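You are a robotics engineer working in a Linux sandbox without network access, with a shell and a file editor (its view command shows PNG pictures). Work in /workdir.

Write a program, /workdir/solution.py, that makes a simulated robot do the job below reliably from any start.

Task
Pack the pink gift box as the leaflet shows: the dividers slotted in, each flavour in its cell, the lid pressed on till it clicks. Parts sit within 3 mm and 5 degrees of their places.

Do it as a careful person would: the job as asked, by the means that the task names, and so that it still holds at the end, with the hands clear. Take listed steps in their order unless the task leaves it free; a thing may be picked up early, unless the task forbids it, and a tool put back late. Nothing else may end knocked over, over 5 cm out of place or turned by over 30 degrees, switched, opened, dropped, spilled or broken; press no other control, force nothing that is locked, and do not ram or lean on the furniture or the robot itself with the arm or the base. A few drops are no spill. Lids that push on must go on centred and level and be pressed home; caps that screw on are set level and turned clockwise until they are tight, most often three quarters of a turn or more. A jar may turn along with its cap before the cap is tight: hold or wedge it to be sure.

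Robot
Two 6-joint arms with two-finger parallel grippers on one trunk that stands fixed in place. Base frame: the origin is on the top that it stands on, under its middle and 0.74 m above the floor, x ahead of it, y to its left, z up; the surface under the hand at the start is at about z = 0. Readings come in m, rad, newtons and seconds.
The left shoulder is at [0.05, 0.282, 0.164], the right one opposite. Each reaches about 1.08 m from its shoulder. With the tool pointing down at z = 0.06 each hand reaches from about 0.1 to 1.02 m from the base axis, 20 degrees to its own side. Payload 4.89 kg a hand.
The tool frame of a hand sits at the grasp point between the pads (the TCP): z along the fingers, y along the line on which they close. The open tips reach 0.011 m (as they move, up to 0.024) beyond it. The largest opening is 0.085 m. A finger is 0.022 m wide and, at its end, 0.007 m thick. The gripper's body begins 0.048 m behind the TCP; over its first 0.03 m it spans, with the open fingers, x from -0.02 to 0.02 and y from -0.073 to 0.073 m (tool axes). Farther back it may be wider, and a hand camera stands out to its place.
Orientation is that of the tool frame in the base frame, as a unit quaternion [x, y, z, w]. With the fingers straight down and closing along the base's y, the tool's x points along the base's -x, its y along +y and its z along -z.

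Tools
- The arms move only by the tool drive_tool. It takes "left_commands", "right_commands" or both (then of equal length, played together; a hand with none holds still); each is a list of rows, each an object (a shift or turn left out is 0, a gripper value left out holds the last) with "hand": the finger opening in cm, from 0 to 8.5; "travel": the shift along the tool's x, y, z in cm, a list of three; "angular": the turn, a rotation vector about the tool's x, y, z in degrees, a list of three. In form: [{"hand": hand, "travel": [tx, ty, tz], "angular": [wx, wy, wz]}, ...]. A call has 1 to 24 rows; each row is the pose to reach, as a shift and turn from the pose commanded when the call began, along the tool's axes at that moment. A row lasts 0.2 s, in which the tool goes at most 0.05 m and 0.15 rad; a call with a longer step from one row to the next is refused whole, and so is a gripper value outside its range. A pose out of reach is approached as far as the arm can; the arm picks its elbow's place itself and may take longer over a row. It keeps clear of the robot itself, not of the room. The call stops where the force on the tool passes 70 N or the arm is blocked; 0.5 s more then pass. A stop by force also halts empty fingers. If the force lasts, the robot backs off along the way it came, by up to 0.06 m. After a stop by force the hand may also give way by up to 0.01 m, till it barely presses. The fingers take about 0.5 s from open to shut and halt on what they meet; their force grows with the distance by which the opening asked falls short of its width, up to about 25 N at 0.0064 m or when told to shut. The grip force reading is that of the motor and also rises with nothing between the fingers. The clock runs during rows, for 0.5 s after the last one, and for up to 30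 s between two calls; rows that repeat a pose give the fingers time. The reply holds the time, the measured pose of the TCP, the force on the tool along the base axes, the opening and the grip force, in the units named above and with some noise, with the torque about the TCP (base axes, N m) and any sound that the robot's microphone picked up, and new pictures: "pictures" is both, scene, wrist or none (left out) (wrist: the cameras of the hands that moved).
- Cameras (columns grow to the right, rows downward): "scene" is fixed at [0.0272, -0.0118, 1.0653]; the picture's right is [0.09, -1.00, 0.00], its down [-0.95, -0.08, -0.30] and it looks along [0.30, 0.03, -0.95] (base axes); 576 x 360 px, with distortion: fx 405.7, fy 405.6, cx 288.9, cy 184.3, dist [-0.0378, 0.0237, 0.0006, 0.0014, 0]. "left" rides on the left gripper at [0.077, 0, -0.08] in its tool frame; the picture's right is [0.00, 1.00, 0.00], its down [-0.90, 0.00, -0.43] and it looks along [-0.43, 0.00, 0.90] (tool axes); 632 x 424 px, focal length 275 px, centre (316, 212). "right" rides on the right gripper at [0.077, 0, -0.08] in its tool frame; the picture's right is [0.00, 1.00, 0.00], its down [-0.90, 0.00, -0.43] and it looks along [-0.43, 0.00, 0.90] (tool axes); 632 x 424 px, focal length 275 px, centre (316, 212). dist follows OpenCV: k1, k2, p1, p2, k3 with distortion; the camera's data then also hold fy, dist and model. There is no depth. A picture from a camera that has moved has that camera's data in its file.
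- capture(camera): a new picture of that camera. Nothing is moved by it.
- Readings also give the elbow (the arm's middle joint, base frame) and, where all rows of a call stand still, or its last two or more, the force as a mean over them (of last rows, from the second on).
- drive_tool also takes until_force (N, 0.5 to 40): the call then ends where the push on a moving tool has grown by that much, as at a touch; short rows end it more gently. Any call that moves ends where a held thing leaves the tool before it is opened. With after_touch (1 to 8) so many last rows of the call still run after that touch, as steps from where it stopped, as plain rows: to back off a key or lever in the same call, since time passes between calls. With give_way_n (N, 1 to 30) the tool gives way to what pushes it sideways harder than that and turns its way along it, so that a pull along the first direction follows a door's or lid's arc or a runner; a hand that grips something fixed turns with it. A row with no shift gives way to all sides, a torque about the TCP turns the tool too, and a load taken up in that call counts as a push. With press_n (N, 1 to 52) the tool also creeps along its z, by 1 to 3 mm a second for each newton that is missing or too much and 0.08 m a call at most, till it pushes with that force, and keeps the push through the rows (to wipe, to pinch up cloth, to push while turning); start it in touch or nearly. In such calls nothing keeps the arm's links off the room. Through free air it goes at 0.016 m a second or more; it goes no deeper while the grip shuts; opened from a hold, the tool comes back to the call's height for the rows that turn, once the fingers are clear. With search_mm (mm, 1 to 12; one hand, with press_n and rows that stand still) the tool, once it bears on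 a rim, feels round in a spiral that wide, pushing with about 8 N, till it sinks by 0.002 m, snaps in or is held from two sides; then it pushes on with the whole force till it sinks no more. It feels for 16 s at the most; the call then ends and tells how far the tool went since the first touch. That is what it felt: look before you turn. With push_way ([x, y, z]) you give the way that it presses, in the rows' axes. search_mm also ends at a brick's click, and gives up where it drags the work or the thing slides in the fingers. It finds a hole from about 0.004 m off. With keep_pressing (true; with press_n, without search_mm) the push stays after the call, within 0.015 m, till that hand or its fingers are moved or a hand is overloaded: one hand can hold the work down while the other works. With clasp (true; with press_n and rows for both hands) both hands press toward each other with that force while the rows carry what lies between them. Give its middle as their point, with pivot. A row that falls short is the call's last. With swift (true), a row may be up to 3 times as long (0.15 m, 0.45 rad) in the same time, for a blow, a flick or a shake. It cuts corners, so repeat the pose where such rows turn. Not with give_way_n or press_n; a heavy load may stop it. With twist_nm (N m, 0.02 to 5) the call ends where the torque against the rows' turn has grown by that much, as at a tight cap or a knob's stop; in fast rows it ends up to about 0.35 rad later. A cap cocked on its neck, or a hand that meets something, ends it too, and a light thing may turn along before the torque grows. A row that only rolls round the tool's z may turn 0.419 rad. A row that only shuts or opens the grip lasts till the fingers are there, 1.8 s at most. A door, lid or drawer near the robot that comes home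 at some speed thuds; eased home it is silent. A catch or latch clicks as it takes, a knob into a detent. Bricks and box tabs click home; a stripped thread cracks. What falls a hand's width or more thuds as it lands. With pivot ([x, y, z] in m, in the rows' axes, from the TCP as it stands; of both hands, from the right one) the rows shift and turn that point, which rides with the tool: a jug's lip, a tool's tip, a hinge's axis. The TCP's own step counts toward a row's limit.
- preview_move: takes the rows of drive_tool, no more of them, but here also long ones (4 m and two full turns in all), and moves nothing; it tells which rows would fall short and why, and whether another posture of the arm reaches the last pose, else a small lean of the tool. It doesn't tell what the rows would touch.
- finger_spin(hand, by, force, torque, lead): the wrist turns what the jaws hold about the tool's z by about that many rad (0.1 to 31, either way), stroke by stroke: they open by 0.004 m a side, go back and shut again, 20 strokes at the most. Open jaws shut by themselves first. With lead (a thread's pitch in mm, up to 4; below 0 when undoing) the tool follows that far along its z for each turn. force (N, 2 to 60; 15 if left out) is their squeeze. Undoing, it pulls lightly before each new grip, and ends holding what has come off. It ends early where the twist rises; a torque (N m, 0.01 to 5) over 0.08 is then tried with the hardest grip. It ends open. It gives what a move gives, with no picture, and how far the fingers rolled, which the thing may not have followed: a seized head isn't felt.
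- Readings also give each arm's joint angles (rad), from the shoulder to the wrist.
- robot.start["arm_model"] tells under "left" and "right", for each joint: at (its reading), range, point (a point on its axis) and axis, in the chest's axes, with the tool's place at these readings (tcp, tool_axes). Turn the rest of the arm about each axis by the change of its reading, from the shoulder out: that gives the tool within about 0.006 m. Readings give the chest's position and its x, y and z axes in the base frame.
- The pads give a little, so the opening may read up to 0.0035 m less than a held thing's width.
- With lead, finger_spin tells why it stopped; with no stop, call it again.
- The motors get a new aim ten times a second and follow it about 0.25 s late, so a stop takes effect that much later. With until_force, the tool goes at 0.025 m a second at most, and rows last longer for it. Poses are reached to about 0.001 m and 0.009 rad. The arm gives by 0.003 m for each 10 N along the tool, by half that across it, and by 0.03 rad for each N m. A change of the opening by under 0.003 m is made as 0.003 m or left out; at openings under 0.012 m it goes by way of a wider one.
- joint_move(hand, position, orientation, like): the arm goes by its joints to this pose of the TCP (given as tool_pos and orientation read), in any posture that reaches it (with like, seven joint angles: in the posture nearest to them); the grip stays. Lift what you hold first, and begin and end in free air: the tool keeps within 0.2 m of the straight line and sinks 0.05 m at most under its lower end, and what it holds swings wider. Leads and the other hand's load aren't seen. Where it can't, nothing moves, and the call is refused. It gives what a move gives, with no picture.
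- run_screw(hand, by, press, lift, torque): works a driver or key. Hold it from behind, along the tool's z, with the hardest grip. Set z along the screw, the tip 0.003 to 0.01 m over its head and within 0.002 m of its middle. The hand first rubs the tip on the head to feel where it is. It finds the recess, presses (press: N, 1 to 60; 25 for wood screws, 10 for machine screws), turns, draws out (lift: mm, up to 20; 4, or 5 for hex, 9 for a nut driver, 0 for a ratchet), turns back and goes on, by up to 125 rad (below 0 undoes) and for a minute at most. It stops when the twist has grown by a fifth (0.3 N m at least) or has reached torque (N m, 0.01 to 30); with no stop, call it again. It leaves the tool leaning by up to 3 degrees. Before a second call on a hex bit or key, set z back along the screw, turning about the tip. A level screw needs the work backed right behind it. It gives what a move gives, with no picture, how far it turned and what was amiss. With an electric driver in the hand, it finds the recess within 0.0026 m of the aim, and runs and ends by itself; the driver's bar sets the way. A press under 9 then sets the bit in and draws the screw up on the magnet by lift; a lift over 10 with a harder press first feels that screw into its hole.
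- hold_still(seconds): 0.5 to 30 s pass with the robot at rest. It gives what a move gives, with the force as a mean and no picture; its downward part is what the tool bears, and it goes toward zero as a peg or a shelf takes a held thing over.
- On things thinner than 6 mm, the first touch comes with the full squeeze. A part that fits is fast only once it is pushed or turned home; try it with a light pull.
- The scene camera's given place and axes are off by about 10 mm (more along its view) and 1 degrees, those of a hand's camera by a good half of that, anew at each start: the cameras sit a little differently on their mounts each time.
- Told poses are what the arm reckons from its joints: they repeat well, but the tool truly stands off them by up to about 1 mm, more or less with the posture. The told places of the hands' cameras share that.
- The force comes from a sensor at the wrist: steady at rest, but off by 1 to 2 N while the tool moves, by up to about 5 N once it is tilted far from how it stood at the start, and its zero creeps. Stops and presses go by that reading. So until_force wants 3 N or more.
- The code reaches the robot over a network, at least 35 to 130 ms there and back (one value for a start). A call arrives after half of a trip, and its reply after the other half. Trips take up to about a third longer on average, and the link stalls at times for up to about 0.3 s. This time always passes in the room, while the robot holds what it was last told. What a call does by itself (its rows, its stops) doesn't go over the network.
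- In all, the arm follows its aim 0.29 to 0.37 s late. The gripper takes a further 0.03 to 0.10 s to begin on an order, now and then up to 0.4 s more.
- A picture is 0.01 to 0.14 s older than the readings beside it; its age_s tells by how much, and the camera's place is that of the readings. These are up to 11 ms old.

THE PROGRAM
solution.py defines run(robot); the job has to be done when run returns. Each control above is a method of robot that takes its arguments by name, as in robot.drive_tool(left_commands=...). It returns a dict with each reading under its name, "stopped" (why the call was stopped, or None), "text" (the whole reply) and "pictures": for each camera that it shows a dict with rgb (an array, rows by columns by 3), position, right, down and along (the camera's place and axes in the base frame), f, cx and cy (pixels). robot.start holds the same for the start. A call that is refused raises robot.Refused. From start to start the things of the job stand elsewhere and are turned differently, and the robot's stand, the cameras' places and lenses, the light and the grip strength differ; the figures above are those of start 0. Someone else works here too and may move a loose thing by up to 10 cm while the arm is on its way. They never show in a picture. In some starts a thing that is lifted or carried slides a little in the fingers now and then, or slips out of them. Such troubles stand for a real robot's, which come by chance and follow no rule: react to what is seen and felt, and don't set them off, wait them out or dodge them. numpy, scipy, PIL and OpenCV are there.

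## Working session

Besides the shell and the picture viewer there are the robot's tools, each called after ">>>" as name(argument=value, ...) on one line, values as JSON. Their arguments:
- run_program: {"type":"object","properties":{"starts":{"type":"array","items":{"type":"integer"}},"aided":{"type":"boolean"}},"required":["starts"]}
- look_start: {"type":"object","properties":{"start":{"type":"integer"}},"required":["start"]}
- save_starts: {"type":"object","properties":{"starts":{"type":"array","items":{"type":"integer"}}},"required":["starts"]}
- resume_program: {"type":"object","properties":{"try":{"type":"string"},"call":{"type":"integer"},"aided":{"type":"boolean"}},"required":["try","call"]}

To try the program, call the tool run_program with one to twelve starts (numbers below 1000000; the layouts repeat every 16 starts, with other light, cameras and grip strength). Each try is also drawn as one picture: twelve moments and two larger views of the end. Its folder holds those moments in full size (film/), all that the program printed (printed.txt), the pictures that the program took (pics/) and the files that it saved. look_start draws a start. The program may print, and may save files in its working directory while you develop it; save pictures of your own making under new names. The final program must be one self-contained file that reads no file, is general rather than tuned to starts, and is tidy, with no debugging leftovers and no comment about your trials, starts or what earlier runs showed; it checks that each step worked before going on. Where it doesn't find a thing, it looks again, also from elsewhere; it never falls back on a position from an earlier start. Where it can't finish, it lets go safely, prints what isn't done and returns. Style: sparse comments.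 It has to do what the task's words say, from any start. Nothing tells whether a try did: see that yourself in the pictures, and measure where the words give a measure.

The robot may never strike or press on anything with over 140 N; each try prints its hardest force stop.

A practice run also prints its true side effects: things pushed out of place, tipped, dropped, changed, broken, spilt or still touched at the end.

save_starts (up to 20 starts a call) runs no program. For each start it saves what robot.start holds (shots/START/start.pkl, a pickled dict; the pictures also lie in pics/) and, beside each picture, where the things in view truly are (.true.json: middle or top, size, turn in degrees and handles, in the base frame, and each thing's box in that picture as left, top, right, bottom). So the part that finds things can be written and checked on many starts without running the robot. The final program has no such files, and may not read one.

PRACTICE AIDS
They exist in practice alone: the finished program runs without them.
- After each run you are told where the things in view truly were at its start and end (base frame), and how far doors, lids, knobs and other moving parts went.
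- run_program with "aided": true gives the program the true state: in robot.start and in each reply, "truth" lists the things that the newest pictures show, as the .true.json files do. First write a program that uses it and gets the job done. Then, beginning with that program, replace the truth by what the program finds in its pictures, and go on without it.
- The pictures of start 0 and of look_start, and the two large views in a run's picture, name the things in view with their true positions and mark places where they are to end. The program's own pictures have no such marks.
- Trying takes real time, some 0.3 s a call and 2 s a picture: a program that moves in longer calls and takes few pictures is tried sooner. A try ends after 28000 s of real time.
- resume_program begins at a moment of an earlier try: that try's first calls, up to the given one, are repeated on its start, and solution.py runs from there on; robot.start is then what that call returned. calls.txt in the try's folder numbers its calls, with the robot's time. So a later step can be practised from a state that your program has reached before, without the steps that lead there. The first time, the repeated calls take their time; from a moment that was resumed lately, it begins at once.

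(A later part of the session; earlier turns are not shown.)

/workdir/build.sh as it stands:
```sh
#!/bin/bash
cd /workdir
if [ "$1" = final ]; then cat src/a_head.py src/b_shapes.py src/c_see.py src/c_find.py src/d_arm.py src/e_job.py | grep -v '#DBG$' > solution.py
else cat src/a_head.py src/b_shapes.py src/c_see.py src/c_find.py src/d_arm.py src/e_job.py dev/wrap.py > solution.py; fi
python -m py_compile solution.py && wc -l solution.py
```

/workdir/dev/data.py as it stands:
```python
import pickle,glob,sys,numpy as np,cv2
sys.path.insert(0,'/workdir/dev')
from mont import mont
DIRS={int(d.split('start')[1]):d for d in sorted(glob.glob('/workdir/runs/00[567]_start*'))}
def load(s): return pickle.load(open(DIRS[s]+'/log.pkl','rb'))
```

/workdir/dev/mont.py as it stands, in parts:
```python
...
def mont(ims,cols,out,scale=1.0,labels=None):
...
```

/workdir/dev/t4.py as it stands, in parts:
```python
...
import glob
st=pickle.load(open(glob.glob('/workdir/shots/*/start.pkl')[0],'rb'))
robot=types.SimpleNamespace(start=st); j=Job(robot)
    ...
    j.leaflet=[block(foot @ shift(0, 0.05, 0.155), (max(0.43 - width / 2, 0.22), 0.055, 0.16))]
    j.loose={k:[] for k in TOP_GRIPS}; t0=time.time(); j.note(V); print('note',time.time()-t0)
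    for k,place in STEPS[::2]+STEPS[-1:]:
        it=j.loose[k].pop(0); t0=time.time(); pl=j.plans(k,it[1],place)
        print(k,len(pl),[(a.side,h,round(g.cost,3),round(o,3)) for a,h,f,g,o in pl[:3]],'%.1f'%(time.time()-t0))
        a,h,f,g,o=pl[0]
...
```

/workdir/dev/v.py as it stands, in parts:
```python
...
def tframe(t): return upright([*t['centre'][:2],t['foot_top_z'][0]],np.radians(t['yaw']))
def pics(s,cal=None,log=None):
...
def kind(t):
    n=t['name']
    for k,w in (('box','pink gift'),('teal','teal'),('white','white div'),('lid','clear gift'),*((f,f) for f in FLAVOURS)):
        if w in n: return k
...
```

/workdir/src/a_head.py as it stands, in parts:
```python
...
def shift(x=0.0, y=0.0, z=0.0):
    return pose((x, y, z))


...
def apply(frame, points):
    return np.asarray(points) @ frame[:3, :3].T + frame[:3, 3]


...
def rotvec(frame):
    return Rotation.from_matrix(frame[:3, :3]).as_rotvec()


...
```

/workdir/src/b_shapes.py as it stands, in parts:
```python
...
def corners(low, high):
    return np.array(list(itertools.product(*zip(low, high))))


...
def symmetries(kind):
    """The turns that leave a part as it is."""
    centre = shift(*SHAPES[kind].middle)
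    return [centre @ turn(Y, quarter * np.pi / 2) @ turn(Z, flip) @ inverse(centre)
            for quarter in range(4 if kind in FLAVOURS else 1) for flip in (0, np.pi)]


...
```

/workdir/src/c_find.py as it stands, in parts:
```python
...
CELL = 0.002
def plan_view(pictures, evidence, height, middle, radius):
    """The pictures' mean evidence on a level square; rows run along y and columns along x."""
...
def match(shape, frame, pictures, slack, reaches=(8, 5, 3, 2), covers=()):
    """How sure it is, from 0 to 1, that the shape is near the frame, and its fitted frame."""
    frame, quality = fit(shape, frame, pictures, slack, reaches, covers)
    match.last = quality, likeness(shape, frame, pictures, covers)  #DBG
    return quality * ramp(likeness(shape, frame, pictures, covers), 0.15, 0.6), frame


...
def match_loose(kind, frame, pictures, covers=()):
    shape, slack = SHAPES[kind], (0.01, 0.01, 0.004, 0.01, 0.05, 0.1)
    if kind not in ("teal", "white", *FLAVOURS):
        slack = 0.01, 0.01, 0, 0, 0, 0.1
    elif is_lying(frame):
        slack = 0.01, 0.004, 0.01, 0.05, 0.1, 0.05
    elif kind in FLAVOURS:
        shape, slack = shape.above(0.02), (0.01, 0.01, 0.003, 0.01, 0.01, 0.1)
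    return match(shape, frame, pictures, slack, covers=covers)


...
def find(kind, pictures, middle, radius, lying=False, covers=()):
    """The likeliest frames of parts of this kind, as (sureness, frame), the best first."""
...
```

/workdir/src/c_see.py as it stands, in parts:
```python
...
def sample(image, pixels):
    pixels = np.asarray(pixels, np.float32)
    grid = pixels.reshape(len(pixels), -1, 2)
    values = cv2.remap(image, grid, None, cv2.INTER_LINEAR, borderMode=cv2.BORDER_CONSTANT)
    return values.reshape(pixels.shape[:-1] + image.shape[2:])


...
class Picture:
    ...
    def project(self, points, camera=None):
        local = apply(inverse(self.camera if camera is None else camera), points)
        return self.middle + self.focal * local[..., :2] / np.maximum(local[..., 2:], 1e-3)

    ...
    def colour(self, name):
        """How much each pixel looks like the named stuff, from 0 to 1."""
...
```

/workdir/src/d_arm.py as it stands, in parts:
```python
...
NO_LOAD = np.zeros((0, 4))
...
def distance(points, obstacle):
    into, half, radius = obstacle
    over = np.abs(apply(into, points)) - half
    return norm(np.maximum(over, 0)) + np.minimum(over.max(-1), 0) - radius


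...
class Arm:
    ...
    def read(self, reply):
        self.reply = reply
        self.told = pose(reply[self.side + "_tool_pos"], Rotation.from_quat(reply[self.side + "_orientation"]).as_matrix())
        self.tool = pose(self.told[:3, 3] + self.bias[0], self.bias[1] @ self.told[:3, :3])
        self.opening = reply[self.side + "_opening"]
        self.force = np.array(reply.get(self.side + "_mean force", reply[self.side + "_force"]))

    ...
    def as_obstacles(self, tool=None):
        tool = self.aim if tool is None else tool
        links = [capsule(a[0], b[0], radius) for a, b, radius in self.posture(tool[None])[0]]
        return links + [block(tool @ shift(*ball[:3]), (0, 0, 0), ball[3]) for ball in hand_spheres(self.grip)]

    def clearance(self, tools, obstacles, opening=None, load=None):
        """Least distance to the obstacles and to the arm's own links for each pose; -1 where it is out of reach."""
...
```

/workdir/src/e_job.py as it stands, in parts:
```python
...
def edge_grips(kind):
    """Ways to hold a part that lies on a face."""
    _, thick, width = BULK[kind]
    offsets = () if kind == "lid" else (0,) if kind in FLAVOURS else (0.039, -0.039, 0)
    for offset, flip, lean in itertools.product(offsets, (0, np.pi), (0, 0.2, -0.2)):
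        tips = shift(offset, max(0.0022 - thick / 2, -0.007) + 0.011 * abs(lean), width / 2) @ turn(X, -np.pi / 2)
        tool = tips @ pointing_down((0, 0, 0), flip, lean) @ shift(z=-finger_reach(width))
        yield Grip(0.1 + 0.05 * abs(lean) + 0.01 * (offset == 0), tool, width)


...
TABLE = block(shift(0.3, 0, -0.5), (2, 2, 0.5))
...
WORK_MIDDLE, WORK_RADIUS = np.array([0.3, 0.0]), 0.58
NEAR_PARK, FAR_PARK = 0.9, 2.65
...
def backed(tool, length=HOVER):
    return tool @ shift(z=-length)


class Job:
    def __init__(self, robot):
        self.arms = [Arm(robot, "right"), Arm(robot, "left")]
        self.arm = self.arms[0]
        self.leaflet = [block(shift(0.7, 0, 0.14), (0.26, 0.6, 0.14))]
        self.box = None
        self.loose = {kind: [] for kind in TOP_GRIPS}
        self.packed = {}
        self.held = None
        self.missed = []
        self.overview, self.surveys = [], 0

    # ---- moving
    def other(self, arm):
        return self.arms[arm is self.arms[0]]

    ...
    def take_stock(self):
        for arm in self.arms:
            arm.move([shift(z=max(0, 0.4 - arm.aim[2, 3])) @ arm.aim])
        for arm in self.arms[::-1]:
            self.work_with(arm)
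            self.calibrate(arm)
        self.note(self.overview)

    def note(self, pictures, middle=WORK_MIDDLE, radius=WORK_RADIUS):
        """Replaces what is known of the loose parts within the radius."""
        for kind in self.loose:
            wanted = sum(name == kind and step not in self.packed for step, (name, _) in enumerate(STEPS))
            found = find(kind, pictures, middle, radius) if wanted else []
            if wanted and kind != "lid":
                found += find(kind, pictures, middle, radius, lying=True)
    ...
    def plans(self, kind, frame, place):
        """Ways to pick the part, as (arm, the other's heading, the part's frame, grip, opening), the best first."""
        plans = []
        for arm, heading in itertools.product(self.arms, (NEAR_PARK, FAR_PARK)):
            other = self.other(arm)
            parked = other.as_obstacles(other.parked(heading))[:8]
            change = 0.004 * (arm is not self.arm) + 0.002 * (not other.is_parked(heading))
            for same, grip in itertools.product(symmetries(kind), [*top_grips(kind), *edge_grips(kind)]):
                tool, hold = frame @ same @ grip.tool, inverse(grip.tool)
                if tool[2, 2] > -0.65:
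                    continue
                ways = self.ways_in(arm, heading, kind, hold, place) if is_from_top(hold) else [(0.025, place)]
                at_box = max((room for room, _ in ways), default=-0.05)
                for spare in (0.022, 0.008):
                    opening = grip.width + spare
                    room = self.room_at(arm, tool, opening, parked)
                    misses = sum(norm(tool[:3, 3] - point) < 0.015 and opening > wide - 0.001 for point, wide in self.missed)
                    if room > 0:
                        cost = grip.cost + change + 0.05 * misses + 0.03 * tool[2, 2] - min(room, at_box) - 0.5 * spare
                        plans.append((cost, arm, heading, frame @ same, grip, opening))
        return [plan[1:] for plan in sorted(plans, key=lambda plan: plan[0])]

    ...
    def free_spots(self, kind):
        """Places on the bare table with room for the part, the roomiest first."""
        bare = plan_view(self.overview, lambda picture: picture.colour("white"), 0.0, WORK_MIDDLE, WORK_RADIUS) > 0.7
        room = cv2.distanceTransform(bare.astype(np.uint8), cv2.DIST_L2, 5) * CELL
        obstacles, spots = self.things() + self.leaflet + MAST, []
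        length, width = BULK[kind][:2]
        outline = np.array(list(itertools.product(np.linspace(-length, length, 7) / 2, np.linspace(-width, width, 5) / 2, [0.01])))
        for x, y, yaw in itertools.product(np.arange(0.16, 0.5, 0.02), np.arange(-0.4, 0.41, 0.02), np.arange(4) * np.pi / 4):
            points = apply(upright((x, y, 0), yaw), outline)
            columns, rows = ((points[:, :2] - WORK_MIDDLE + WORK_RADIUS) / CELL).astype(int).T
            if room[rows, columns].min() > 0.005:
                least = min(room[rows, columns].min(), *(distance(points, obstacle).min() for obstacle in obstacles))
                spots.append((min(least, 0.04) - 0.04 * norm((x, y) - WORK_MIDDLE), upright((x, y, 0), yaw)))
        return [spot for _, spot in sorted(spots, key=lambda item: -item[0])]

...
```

```bash
cd /workdir/dev; cat > t5.py <<'EOF'
from v import *
import glob
st=pickle.load(open(glob.glob('/workdir/shots/*/start.pkl')[0],'rb'))
j=Job(types.SimpleNamespace(start=st)); cal=pickle.load(open('cal.pkl','rb'))
arms,P,T=pics(1,cal); V=[p for p in P if p.name=='survey']
j.box=tframe([t for t in T if kind(t)=='box'][0]); j.leaflet=[]
print([t for t in T if kind(t)=='teal'],[t for t in T if 'divider rack' in t['name']])
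F=find('teal',V,WORK_MIDDLE,WORK_RADIUS,lying=True); print([(s,f[:3,3]*1000,np.degrees(rotvec(f))) for s,f in F[:3]])
F2=find('teal',V,WORK_MIDDLE,WORK_RADIUS); print([(s,f[:3,3]*1000) for s,f in F2[:3]])
frame=F[0][1]; arm,other=j.arms[1],j.arms[0]
parked=other.as_obstacles(other.parked(FAR_PARK))[:8]
for same,g in itertools.product(symmetries('teal'),edge_grips('teal')):
    tool=frame@same@g.tool
    if tool[2,2]<-0.65: print(tool[:3,3]*1000,tool[:3,0].round(1),[ (round(1000*arm.clearance([tool],[TABLE],o,NO_LOAD)[0],1),(1000*np.array([arm.clearance([tool,backed(tool)],[ob],o,NO_LOAD).min() for ob in parked[:3]])).round()) for o in (0.062,0.048)])
EOF
python t5.py; cat > t6.py <<'EOF'
from v import *
cal=pickle.load(open('cal.pkl','rb')); arms,P,T=pics(1,cal)
t=[t for t in T if kind(t)=='teal'][0]; ims=[]
for p in P:
    c=p.project(np.array(t['centre'])); 
    if p.name=='survey' and 40<c[0]<590 and 40<c[1]<380:
        x,y=c.astype(int); ims.append(cv2.resize(cv2.getRectSubPix(p.raw,(130,130),(float(x),float(y))),None,fx=3,fy=3,interpolation=cv2.INTER_CUBIC))
mont(ims[:4],4,'/tmp/a.png')
EOF
python t6.py
```

```text
[{'name': 'short teal divider', 'centre': [0.149, -0.32, 0.005], 'size': [0.108, 0.01, 0.04], 'yaw': -1.0, 'tilt': 90, 'foot_top_z': [0.0, 0.01]}] [{'name': 'divider rack', 'centre': [0.212, -0.2, 0.01], 'size': [0.17, 0.115, 0.02], 'yaw': -84.0, 'tilt': 0, 'foot_top_z': [0.0, 0.02]}]
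[(np.float32(0.7208906), array([ 145.62, -304.12,   -0.73]), array([92.77, -0.49, -2.16]))]
[(np.float32(0.37517852), array([ 155.9 , -306.93,    3.38]))]
[ 184.36 -326.17   17.25] [-1.  0.  0.] [(np.float64(-2.9), array([ 8., 39., 96.])), (np.float64(-5.5), array([ 8., 39., 98.]))]
[ 188.86 -326.38   18.92] [-1.   0.   0.2] [(np.float64(-2.4), array([ 23.,  52., 108.])), (np.float64(-4.9), array([ 23.,  52., 108.]))]
[ 179.92 -326.13   19.09] [-1.   0.  -0.2] [(np.float64(-2.0), array([-2., 19., 88.])), (np.float64(-4.6), array([-2., 21., 89.]))]
[ 184.36 -326.17   17.25] [ 1. -0. -0.] [(np.float64(-2.9), array([46., 46., 96.])), (np.float64(-5.5), array([47., 47., 98.]))]
[ 179.92 -326.13   19.09] [ 1.  -0.   0.2] [(np.float64(-2.0), array([13., 19., 88.])), (np.float64(-4.6), array([14., 21., 89.]))]
[ 188.86 -326.38   18.92] [ 1.  -0.  -0.2] [(np.float64(-2.4), array([ 64.,  76., 108.])), (np.float64(-4.9), array([ 65.,  77., 108.]))]
[ 106.4  -323.93   18.76] [-1.  0.  0.] [(np.float64(-1.4), array([-23.,  -4.,  88.])), (np.float64(-4.0), array([-22.,  -2.,  90.]))]
[ 110.91 -324.14   20.42] [-1.   0.   0.2] [(np.float64(-0.9), array([-7., 14., 87.])), (np.float64(-3.4), array([-6., 16., 89.]))]
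[ 101.96 -323.88   20.59] [-1.   0.  -0.2] [(np.float64(-0.5), array([-43.,  -8.,  89.])), (np.float64(-3.1), array([-41.,  -6.,  89.]))]
[ 106.4  -323.93   18.76] [ 1. -0. -0.] [(np.float64(-1.4), array([-23.,  -4.,  88.])), (np.float64(-4.0), array([-22.,  -2.,  90.]))]
[ 101.96 -323.88   20.59] [ 1.  -0.   0.2] [(np.float64(-0.5), array([-43.,  -8.,  89.])), (np.float64(-3.1), array([-41.,  -6.,  89.]))]
[ 110.91 -324.14   20.42] [ 1.  -0.  -0.2] [(np.float64(-0.9), array([-7., 14., 87.])), (np.float64(-3.4), array([-6., 16., 89.]))]
[ 145.38 -325.05   18.  ] [-1.  0.  0.] [(np.float64(-2.2), array([-2., 17., 87.])), (np.float64(-4.8), array([-2., 18., 89.]))]
[ 149.88 -325.26   19.67] [-1.   0.   0.2] [(np.float64(-1.6), array([ 5., 42., 95.])), (np.float64(-4.2), array([ 5., 42., 97.]))]
[ 140.94 -325.     19.84] [-1.   0.  -0.2] [(np.float64(-1.3), array([-20.,  -2.,  88.])), (np.float64(-3.9), array([-19.,  -0.,  89.]))]
[ 145.38 -325.05   18.  ] [ 1. -0. -0.] [(np.float64(-2.2), array([10., 17., 87.])), (np.float64(-4.8), array([11., 18., 89.]))]
[ 140.94 -325.     19.84] [ 1.  -0.   0.2] [(np.float64(-1.3), array([-20.,  -2.,  88.])), (np.float64(-3.9), array([-19.,  -0.,  89.]))]
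[ 149.88 -325.26   19.67] [ 1.  -0.  -0.2] [(np.float64(-1.6), array([28., 43., 95.])), (np.float64(-4.2), array([29., 44., 97.]))]
```

View /tmp/a.png

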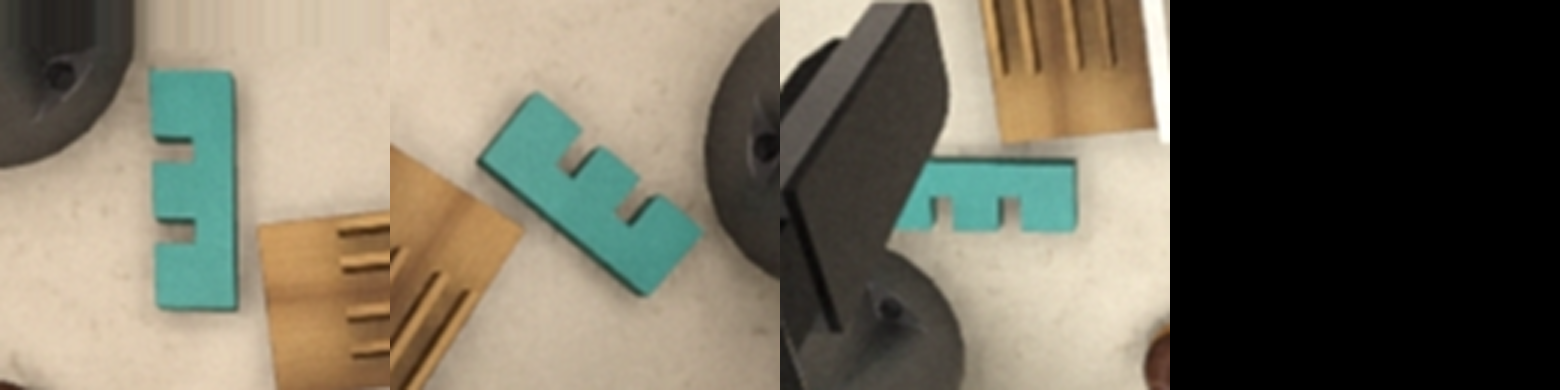

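```bash
cd /workdir; python - <<'EOF'
p='src/c_find.py'; s=open(p).read()
s=s.replace('''        slack = 0.01, 0.004, 0.01, 0.05, 0.1, 0.05
''','''        slack = 0.01, 0.002, 0.01, 0.02, 0.1, 0.02
''')
s=s.replace('''    return match(shape, frame, pictures, slack, covers=covers)
''','''    sure, frame = match(shape, frame, pictures, slack, covers=covers)
    return sure, shift(z=max(0, -apply(frame, shape.corners)[:, 2].min()) * (kind != "lid")) @ frame
''')
open(p,'w').write(s)
p='src/e_job.py'; s=open(p).read()
s=s.replace("(0.039, -0.039, 0)\n","(0.039, -0.039, 0.01, -0.01, 0)\n").replace("0.01 * (offset == 0), tool","0.01 * (abs(offset) < 0.02), tool")
s=s.replace('''        self.overview, self.surveys = [], 0
''','''        self.overview, self.surveys, self.bare = [], 0, None
''')
s=s.replace('''        self.note(self.overview)
''','''        self.note(self.overview)
        bare = plan_view(self.overview, lambda picture: picture.colour("white"), 0.0, WORK_MIDDLE, WORK_RADIUS) > 0.4
        self.bare = cv2.distanceTransform(bare.astype(np.uint8), cv2.DIST_L2, 5) * CELL

    def bare_room(self, points):
        """How far the bare table reaches around the points."""
        return sample(self.bare, (points[:, :2] - WORK_MIDDLE + WORK_RADIUS) / CELL).min()
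''')
s=s.replace('''        bare = plan_view(self.overview, lambda picture: picture.colour("white"), 0.0, WORK_MIDDLE, WORK_RADIUS) > 0.7
        room = cv2.distanceTransform(bare.astype(np.uint8), cv2.DIST_L2, 5) * CELL
''','')
s=s.replace('''            columns, rows = ((points[:, :2] - WORK_MIDDLE + WORK_RADIUS) / CELL).astype(int).T
            if room[rows, columns].min() > 0.005:
                least = min(room[rows, columns].min(), *(distance(points, obstacle).min() for obstacle in obstacles))
''','''            if self.bare_room(points) > 0.005:
                least = min(self.bare_room(points), *(distance(points, obstacle).min() for obstacle in obstacles))
''')
s=s.replace('''                    if room > 0:
                        cost = grip.cost + change + 0.05 * misses''','''                    tips = apply(tool, corners((-0.011, -opening / 2 - 0.008, 0.022), (0.011, opening / 2 + 0.008, 0.022)))
                    misses += tips[:, 2].min() < 0.01 and self.bare_room(tips) < 0.003
                    if room > 0:
                        cost = grip.cost + change + 0.05 * misses''')
open(p,'w').write(s)
p='dev/t4.py'; s=open(p).read()
s=s.replace("    j.loose={k","    j.bare=cv2.distanceTransform((plan_view(V, lambda p: p.colour('white'), 0.0, WORK_MIDDLE, WORK_RADIUS) > 0.4).astype(np.uint8), cv2.DIST_L2, 5) * CELL; B.append(np.clip(j.bare*6000+60*(j.bare>0),0,255).astype(np.uint8))\n    j.loose={k").replace("import glob","import glob; B=[]")
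s=s.replace("round(o,3)) for","round(o,3),(f@g.tool)[:2,3]*1000) for")
s+="cv2.imwrite('/tmp/a.png',np.hstack(B))\n"
open(p,'w').write(s)
EOF
./build.sh; cd dev; python t4.py 2>&1 | grep -v noted | cut -c1-330
```

```text
1404 solution.py
11 (0.8569484098956409, np.float32(0.83339363)) [ 0.14 -0.14] -0.015987135441082226
2 (0.987086570748581, np.float32(0.79746366)) [-0.37 -0.2 ] 0.02480736429371071
10 (0.9322228625767804, np.float32(0.7689028)) [0.25 0.21] -0.06853455699283423
note 11.636855840682983
teal 36 [('left', 2.65, 0.12, 0.062, array([ 141.46, -321.28])), ('left', 2.65, 0.12, 0.048, array([ 141.46, -321.28])), ('left', 2.65, 0.11, 0.062, array([ 137.  , -321.21]))] 0.4
  meet 197 [(array([ 0.28, -0.14,  0.17]), array([ 0.  , -0.72, -0.7 ]), array([-0.  ,  0.7 , -0.72]), 0.02), (array([ 0.28, -0.14,  0.17]), array([ 0.41, -0.59, -0.7 ]), array([-0.39,  0.58, -0.72]), 0.02)] 0.6299097537994385
white 142 [('left', 0.9, 0.0, np.float64(0.032), array([ 249.7 , -176.12])), ('left', 2.65, 0.0, np.float64(0.032), array([ 253.61, -217.93])), ('left', 2.65, 0.0, np.float64(0.032), array([ 249.7 , -176.12]))] 0.6
pandan 80 [('left', 0.9, 0.0, np.float64(0.043), array([336.07, 195.53])), ('left', 0.9, 0.0, np.float64(0.043), array([336.07, 195.53])), ('left', 2.65, 0.0, np.float64(0.043), array([336.07, 195.53]))] 0.3
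vanilla 72 [('left', 0.9, 0.0, np.float64(0.043), array([405.68, 284.89])), ('left', 0.9, 0.0, np.float64(0.043), array([405.68, 284.89])), ('left', 2.65, 0.0, np.float64(0.043), array([405.68, 284.89]))] 0.3
chocolate 80 [('left', 0.9, 0.0, np.float64(0.043), array([278.57, 203.39])), ('left', 0.9, 0.0, np.float64(0.043), array([278.57, 203.39])), ('left', 2.65, 0.0, np.float64(0.043), array([278.57, 203.39]))] 0.3
lid 80 [('left', 0.9, 0.0, np.float64(0.033), array([ 402.66, -205.44])), ('left', 0.9, 0.0, np.float64(0.033), array([ 402.66, -205.44])), ('left', 2.65, 0.0, np.float64(0.033), array([ 402.66, -205.44]))] 0.3
[array([ 0.24, -0.02]), array([0.2, 0. ]), array([0.22, 0.  ])] [array([ 0.16, -0.02]), array([ 0.18, -0.04]), array([ 0.16, -0.04])] 0.48553967475891113
note 13.116335391998291
teal 53 [('left', 2.65, 0.0, np.float64(0.031), array([ 155.85, -269.08])), ('left', 2.65, 0.0, np.float64(0.031), array([ 155.85, -269.08])), ('left', 2.65, 0.006, np.float64(0.031), array([ 160.09, -267.13]))] 0.5
white 160 [('left', 0.9, 0.0, np.float64(0.032), array([ 388.71, -144.34])), ('left', 0.9, 0.0, np.float64(0.032), array([ 350.47, -126.98])), ('left', 2.65, 0.0, np.float64(0.032), array([ 388.71, -144.34]))] 0.6
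pandan 76 [('left', 0.9, 0.0, np.float64(0.043), array([268.08, 207.64])), ('left', 0.9, 0.0, np.float64(0.043), array([268.08, 207.64])), ('left', 2.65, 0.0, np.float64(0.043), array([268.08, 207.64]))] 0.3
vanilla 80 [('left', 0.9, 0.0, np.float64(0.043), array([326.01, 200.99])), ('left', 0.9, 0.0, np.float64(0.043), array([326.01, 200.99])), ('left', 2.65, 0.0, np.float64(0.043), array([326.01, 200.99]))] 0.3
chocolate 78 [('left', 0.9, 0.0, np.float64(0.043), array([198.87, 119.3 ])), ('left', 0.9, 0.0, np.float64(0.043), array([198.87, 119.3 ])), ('left', 2.65, 0.0, np.float64(0.043), array([198.87, 119.3 ]))] 0.3
lid 72 [('left', 0.9, 0.0, np.float64(0.033), array([ 424.94, -277.87])), ('left', 0.9, 0.0, np.float64(0.033), array([ 424.94, -277.87])), ('left', 2.65, 0.0, np.float64(0.033), array([ 424.94, -277.87]))] 0.3
[array([ 0.3 , -0.04]), array([ 0.32, -0.02]), array([ 0.26, -0.04])] [array([0.3 , 0.38]), array([0.28, 0.38]), array([0.32, 0.38])] 0.7229292392730713
note 10.231626987457275
teal 92 [('left', 0.9, 0.012, np.float64(0.031), array([114.35, -46.02])), ('left', 0.9, 0.012, np.float64(0.031), array([114.35, -46.02])), ('left', 2.65, 0.012, np.float64(0.031), array([114.35, -46.02]))] 0.5
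white 116 [('left', 0.9, 0.0, np.float64(0.032), array([284.08, 157.43])), ('left', 2.65, 0.0, np.float64(0.032), array([284.08, 157.43])), ('right', 0.9, 0.0, np.float64(0.032), array([322.61, 140.72]))] 0.4
pandan 64 [('left', 0.9, 0.0, np.float64(0.043), array([401.54, 328.31])), ('left', 0.9, 0.0, np.float64(0.043), array([401.54, 328.31])), ('left', 2.65, 0.0, np.float64(0.043), array([401.54, 328.31]))] 0.2
vanilla 64 [('left', 0.9, 0.0, np.float64(0.043), array([459.11, 321.44])), ('left', 0.9, 0.0, np.float64(0.043), array([459.11, 321.44])), ('left', 2.65, 0.0, np.float64(0.043), array([459.11, 321.44]))] 0.2
chocolate 72 [('left', 0.9, 0.0, np.float64(0.043), array([341.12, 310.1 ])), ('left', 0.9, 0.0, np.float64(0.043), array([341.12, 310.1 ])), ('left', 2.65, 0.0, np.float64(0.043), array([341.12, 310.1 ]))] 0.2
lid 80 [('left', 0.9, 0.0, np.float64(0.033), array([425.38, -46.4 ])), ('left', 0.9, 0.0, np.float64(0.033), array([425.38, -46.4 ])), ('left', 2.65, 0.0, np.float64(0.033), array([425.38, -46.4 ]))] 0.2
[array([ 0.3 , -0.18]), array([ 0.28, -0.18]), array([ 0.32, -0.18])] [array([ 0.16, -0.22]), array([0.22, 0.38]), array([0.22, 0.4 ])] 0.42155933380126953
```

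View /tmp/a.png

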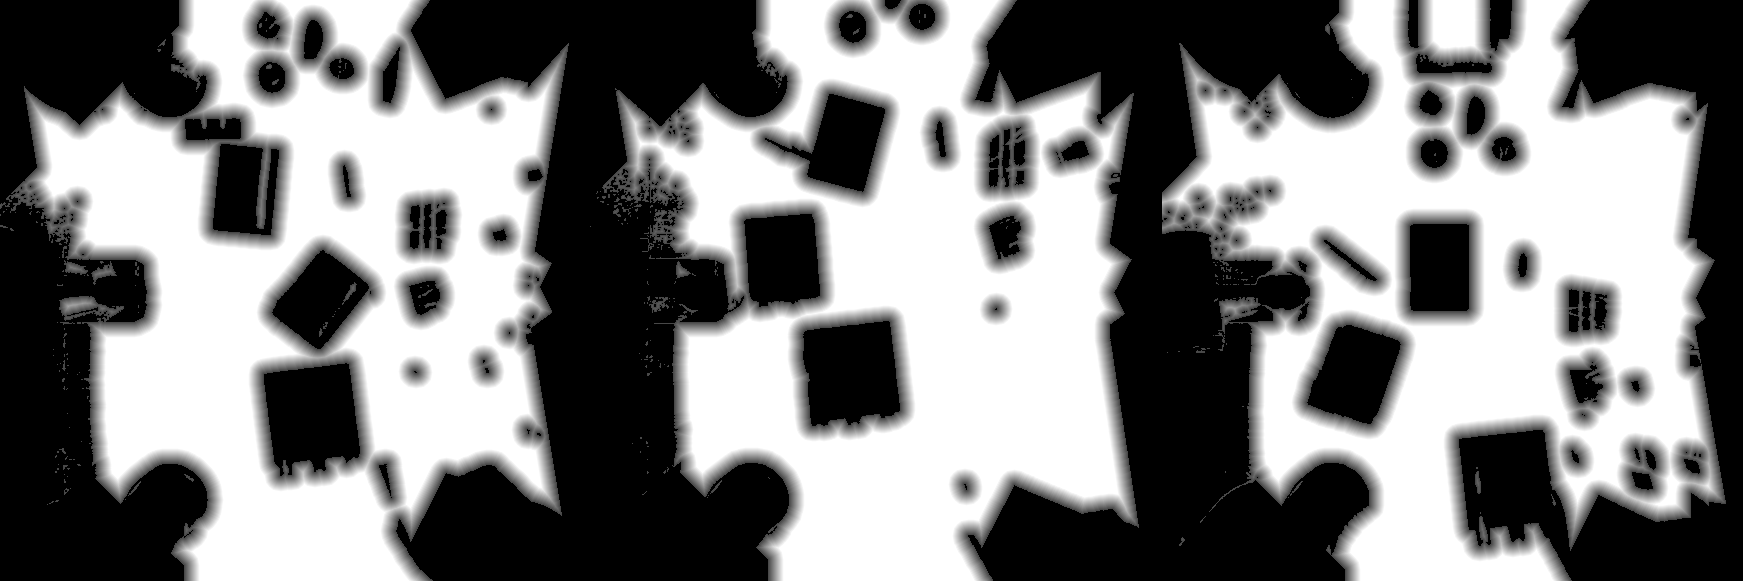

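>>> run_program(starts=[1,11,10,2], aided=true)

```text
start 1: the program ran to its end; ended at 981 s after 757 calls; force stops 1, the hardest at 70 N; side effects: none; picture: runs/013_start1/film.png
truly, at the start (base frame, m): pink gift box middle [0.358, 0.017, 0.023], turned 128.0 degrees; short teal divider middle [0.149, -0.32, 0.005], turned -1.0 degrees; long white divider middle [0.161, 0.113, 0.02], turned -131.0 degrees; long white divider middle [0.252, -0.196, 0.028], turned -84.0 degrees; pandan filled cracker middle [0.348, 0.293, 0.039], turned -97.0 degrees; vanilla filled cracker middle [0.405, 0.285, 0.039], turned -97.0 degrees; chocolate filled cracker middle [0.29, 0.3, 0.039], turned -97.0 degrees; pandan filled cracker middle [0.336, 0.197, 0.039], turned -97.0 degrees; vanilla filled cracker middle [0.393, 0.19, 0.039], turned -97.0 degrees; chocolate filled cracker middle [0.278, 0.205, 0.039], turned -97.0 degrees; clear gift box lid middle [0.402, -0.205, 0.032], turned -99.0 degrees; gift box leaflet middle [0.617, 0.014, 0.133], turned -89.0 degrees; cracker rack middle [0.342, 0.245, 0.012], turned -97.0 degrees; divider rack middle [0.212, -0.2, 0.01], turned -84.0 degrees
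truly, at the end (base frame, m): pink gift box middle [0.358, 0.02, 0.023], turned 128.0 degrees; short teal divider middle [0.358, 0.019, 0.024], turned 38.0 degrees; long white divider middle [0.372, 0.031, 0.024], turned 128.0 degrees; long white divider middle [0.343, 0.008, 0.024], turned -52.0 degrees; pandan filled cracker middle [0.382, -0.012, 0.035], turned -52.0 degrees; vanilla filled cracker middle [0.365, 0.072, 0.035], turned -52.0 degrees; chocolate filled cracker middle [0.335, 0.048, 0.035], turned -52.0 degrees; pandan filled cracker middle [0.307, 0.027, 0.035], turned -52.0 degrees; vanilla filled cracker middle [0.353, -0.033, 0.035], turned -52.0 degrees; chocolate filled cracker middle [0.412, 0.012, 0.035], turned -52.0 degrees; clear gift box lid middle [0.358, 0.02, 0.066], turned -52.0 degrees; snack box tuck flap middle [0.377, -0.689, 0.248], turned to -0.5 degrees (shut 90.0, open 0.0); snack box right lid wing middle [0.378, -0.814, 0.146], turned to -0.0 degrees (shut 90.0, open 0.0); snack box lid middle [0.378, -0.689, 0.143], turned to 0.6 degrees (shut 90.0, open 0.0); snack box left lid wing middle [0.378, -0.565, 0.146], turned to -0.0 degrees (shut 90.0, open 0.0); snack box right wall top middle [0.306, -0.793, 0.071], turned to 90.0 degrees (shut 90.0, open 0.0)
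truly, parts that move: snack box tuck flap turns from 90 (shut) to 0 (open) degrees: 0 at the start, -0.5 to 0 on the way, -0.5 at the end; snack box lid turns from 90 (shut) to 0 (open) degrees: 0 at the start, -2.8 to 0.6 on the way, 0.6 at the end; snack box left lid wing turns from 90 (shut) to 0 (open) degrees: 0 at the start, 0 to 0 on the way, -0 at the end; snack box left outer wall turns from 90 (shut) to 0 (open) degrees: 89.6 at the start, 89.6 to 89.6 on the way, 89.6 at the end; snack box right lid wing turns from 90 (shut) to 0 (open) degrees: -0 at the start, -0 to -0 on the way, -0 at the end; snack box right wall top turns from 90 (shut) to 0 (open) degrees: 90 at the start, 90 to 90 on the way, 90 at the end
  ODD 756 drive_tool [('stops so far', '1, the hardest at 70 N')]
  ODD 757 drive_tool [('stops so far', '1, the hardest at 70 N')]
END cpu 41 real 1426

start 11: the program ran to its end; ended at 1204 s after 851 calls; force stops 0; side effects: none; picture: runs/013_start11/film.png
truly, at the start (base frame, m): pink gift box middle [0.369, 0.019, 0.023], turned 173.0 degrees; short teal divider middle [0.193, -0.057, 0.02], turned 83.0 degrees; long white divider middle [0.425, -0.124, 0.02], turned 157.0 degrees; long white divider middle [0.094, -0.145, 0.02], turned -100.0 degrees; pandan filled cracker middle [0.299, 0.281, 0.039], turned -69.0 degrees; vanilla filled cracker middle [0.353, 0.301, 0.039], turned -69.0 degrees; chocolate filled cracker middle [0.245, 0.26, 0.039], turned -69.0 degrees; pandan filled cracker middle [0.333, 0.191, 0.039], turned -69.0 degrees; vanilla filled cracker middle [0.387, 0.211, 0.039], turned -69.0 degrees; chocolate filled cracker middle [0.279, 0.17, 0.039], turned -69.0 degrees; clear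 gift box lid middle [0.512, -0.34, 0.032], turned -11.0 degrees; gift box leaflet middle [0.62, -0.033, 0.133], turned -89.0 degrees; cracker rack middle [0.316, 0.236, 0.012], turned -69.0 degrees; divider rack middle [0.275, -0.245, 0.01], turned -90.0 degrees; drink middle [0.395, -0.465, 0.02], turned -90.0 degrees
truly, at the end (base frame, m): pink gift box middle [0.369, 0.019, 0.023], turned 173.0 degrees; short teal divider middle [0.369, 0.019, 0.024], turned 83.0 degrees; long white divider middle [0.367, 0.001, 0.024], turned 173.0 degrees; long white divider middle [0.371, 0.037, 0.024], turned 173.0 degrees; pandan filled cracker middle [0.406, 0.014, 0.035], turned -7.0 degrees; vanilla filled cracker middle [0.335, 0.061, 0.035], turned -7.0 degrees; chocolate filled cracker middle [0.271, -0.118, 0.011], turned 18.0 degrees; pandan filled cracker middle [0.327, -0.016, 0.035], turned -7.0 degrees; vanilla filled cracker middle [0.403, -0.023, 0.035], turned -7.0 degrees; chocolate filled cracker middle [0.411, 0.051, 0.035], turned -7.0 degrees; clear gift box lid middle [0.512, -0.34, 0.032], turned -11.0 degrees; gift box leaflet middle [0.62, -0.033, 0.133], turned -89.0 degrees; cracker rack middle [0.316, 0.236, 0.012], turned -69.0 degrees
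truly, parts that move: snack box left lid wing turns from 90 (shut) to 0 (open) degrees: 0 at the start, 0 to 0 on the way, 0 at the end; snack box left outer wall turns from 90 (shut) to 0 (open) degrees: 89.6 at the start, 89.6 to 89.6 on the way, 89.6 at the end; snack box left wall top turns from 90 (shut) to 0 (open) degrees: 90 at the start, 90 to 90 on the way, 90 at the end
    raise Trouble(f"the {kind} part could not be packed")
<run_path>.Trouble: the chocolate part could not be packed
END cpu 125 real 1503

start 10: the program ran to its end; ended at 26 s after 18 calls; force stops 0; side effects: none; picture: runs/013_start10/film.png
truly, at the start (base frame, m): pink gift box middle [0.119, 0.159, 0.023], turned 109.0 degrees; short teal divider middle [0.107, -0.051, 0.02], turned -142.0 degrees; long white divider middle [0.303, 0.15, 0.02], turned 157.0 degrees; long white divider middle [0.434, 0.147, 0.02], turned -117.0 degrees; pandan filled cracker middle [0.411, 0.424, 0.039], turned -96.0 degrees; vanilla filled cracker middle [0.469, 0.418, 0.039], turned -96.0 degrees; chocolate filled cracker middle [0.354, 0.431, 0.039], turned -96.0 degrees; pandan filled cracker middle [0.401, 0.329, 0.039], turned -96.0 degrees; vanilla filled cracker middle [0.458, 0.323, 0.039], turned -96.0 degrees; chocolate filled cracker middle [0.343, 0.335, 0.039], turned -96.0 degrees; clear gift box lid middle [0.426, -0.045, 0.032], turned 93.0 degrees; gift box leaflet middle [0.614, 0.174, 0.133], turned -90.0 degrees; cracker rack middle [0.406, 0.377, 0.012], turned -96.0 degrees; divider rack middle [0.275, -0.045, 0.01], turned -90.0 degrees; drink middle [0.395, -0.265, 0.02], turned -90.0 degrees
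truly, at the end (base frame, m): pink gift box middle [0.119, 0.159, 0.023], turned 109.0 degrees; short teal divider middle [0.107, -0.051, 0.02], turned -142.0 degrees; long white divider middle [0.303, 0.15, 0.02], turned 157.0 degrees; long white divider middle [0.434, 0.147, 0.02], turned -117.0 degrees; pandan filled cracker middle [0.411, 0.424, 0.039], turned -96.0 degrees; vanilla filled cracker middle [0.469, 0.418, 0.039], turned -96.0 degrees; chocolate filled cracker middle [0.354, 0.431, 0.039], turned -96.0 degrees; pandan filled cracker middle [0.401, 0.329, 0.039], turned -96.0 degrees; vanilla filled cracker middle [0.458, 0.323, 0.039], turned -96.0 degrees; chocolate filled cracker middle [0.343, 0.335, 0.039], turned -96.0 degrees; clear gift box lid middle [0.426, -0.045, 0.032], turned 93.0 degrees; snack box right lid wing middle [0.379, -0.665, 0.146], turned to 0.0 degrees (shut 90.0, open 0.0); gift box leaflet middle [0.614, 0.174, 0.133], turned -90.0 degrees; snack box lid middle [0.379, -0.54, 0.143], turned to 0.0 degrees (shut 90.0, open 0.0); layer cake middle [0.4, -0.755, 0.012], turned -87.0 degrees; leaf parcel middle [0.33, -0.745, 0.013], turned -95.0 degrees
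truly, parts that move: snack box left lid wing turns from 90 (shut) to 0 (open) degrees: 0 at the start, 0 to 0 on the way, 0 at the end; snack box right lid wing turns from 90 (shut) to 0 (open) degrees: 0 at the start, 0 to 0 on the way, 0 at the end; snack box lid turns from 90 (shut) to 0 (open) degrees: 0 at the start, 0 to 0 on the way, 0 at the end
    raise Trouble("the hand was stopped on its way")
<run_path>.Trouble: the hand was stopped on its way
END cpu 2 real 28

start 2: the program ran to its end; ended at 1178 s after 800 calls; force stops 0; side effects: gift pandan0 is still touched; picture: runs/013_start2/film.png
truly, at the start (base frame, m): pink gift box middle [0.265, -0.103, 0.023], turned 69.0 degrees; long white divider middle [0.419, -0.198, 0.02], turned -64.0 degrees; long white divider middle [0.297, -0.33, 0.028], turned -95.0 degrees; pandan filled cracker middle [0.392, 0.161, 0.039], turned -98.0 degrees; vanilla filled cracker middle [0.45, 0.153, 0.039], turned -98.0 degrees; chocolate filled cracker middle [0.335, 0.168, 0.039], turned -98.0 degrees; pandan filled cracker middle [0.38, 0.065, 0.039], turned -98.0 degrees; vanilla filled cracker middle [0.437, 0.058, 0.039], turned -98.0 degrees; chocolate filled cracker middle [0.322, 0.073, 0.039], turned -98.0 degrees; clear gift box lid middle [0.495, -0.411, 0.032], turned 16.0 degrees; cracker rack middle [0.386, 0.113, 0.012], turned -98.0 degrees; gift box leaflet middle [0.619, -0.098, 0.133], turned -89.0 degrees; drink middle [0.395, -0.565, 0.02], turned -90.0 degrees; snack box left lid wing middle [0.379, -0.715, 0.146], turned to 0.0 degrees (shut 90.0, open 0.0)
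truly, at the end (base frame, m): pink gift box middle [0.263, -0.1, 0.023], turned 69.0 degrees; short teal divider middle [0.264, -0.099, 0.024], turned 159.0 degrees; long white divider middle [0.246, -0.093, 0.024], turned -111.0 degrees; long white divider middle [0.281, -0.106, 0.024], turned -111.0 degrees; pandan filled cracker middle [0.219, 0.061, 0.126], turned -180.0 degrees; vanilla filled cracker middle [0.45, 0.153, 0.039], turned -98.0 degrees; chocolate filled cracker middle [0.335, 0.168, 0.039], turned -98.0 degrees; pandan filled cracker middle [0.25, -0.133, 0.053], turned -112.0 degrees; vanilla filled cracker middle [0.437, 0.058, 0.039], turned -98.0 degrees; chocolate filled cracker middle [0.322, 0.073, 0.039], turned -98.0 degrees; clear gift box lid middle [0.495, -0.411, 0.032], turned 16.0 degrees; cracker rack middle [0.386, 0.113, 0.012], turned -98.0 degrees; divider rack middle [0.257, -0.326, 0.01], turned -95.0 degrees; gift box leaflet middle [0.619, -0.098, 0.133], turned -89.0 degrees
truly, parts that move: snack box left lid wing turns from 90 (shut) to 0 (open) degrees: 0 at the start, 0 to 0 on the way, 0 at the end; snack box tuck flap turns from 90 (shut) to 0 (open) degrees: 0 at the start, 0 to 0 on the way, 0 at the end; snack box lid turns from 90 (shut) to 0 (open) degrees: 0 at the start, 0 to 0 on the way, 0 at the end
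    raise Trouble(f"the {kind} part could not be packed")
<run_path>.Trouble: the pandan part could not be packed
END cpu 45 real 1747
```

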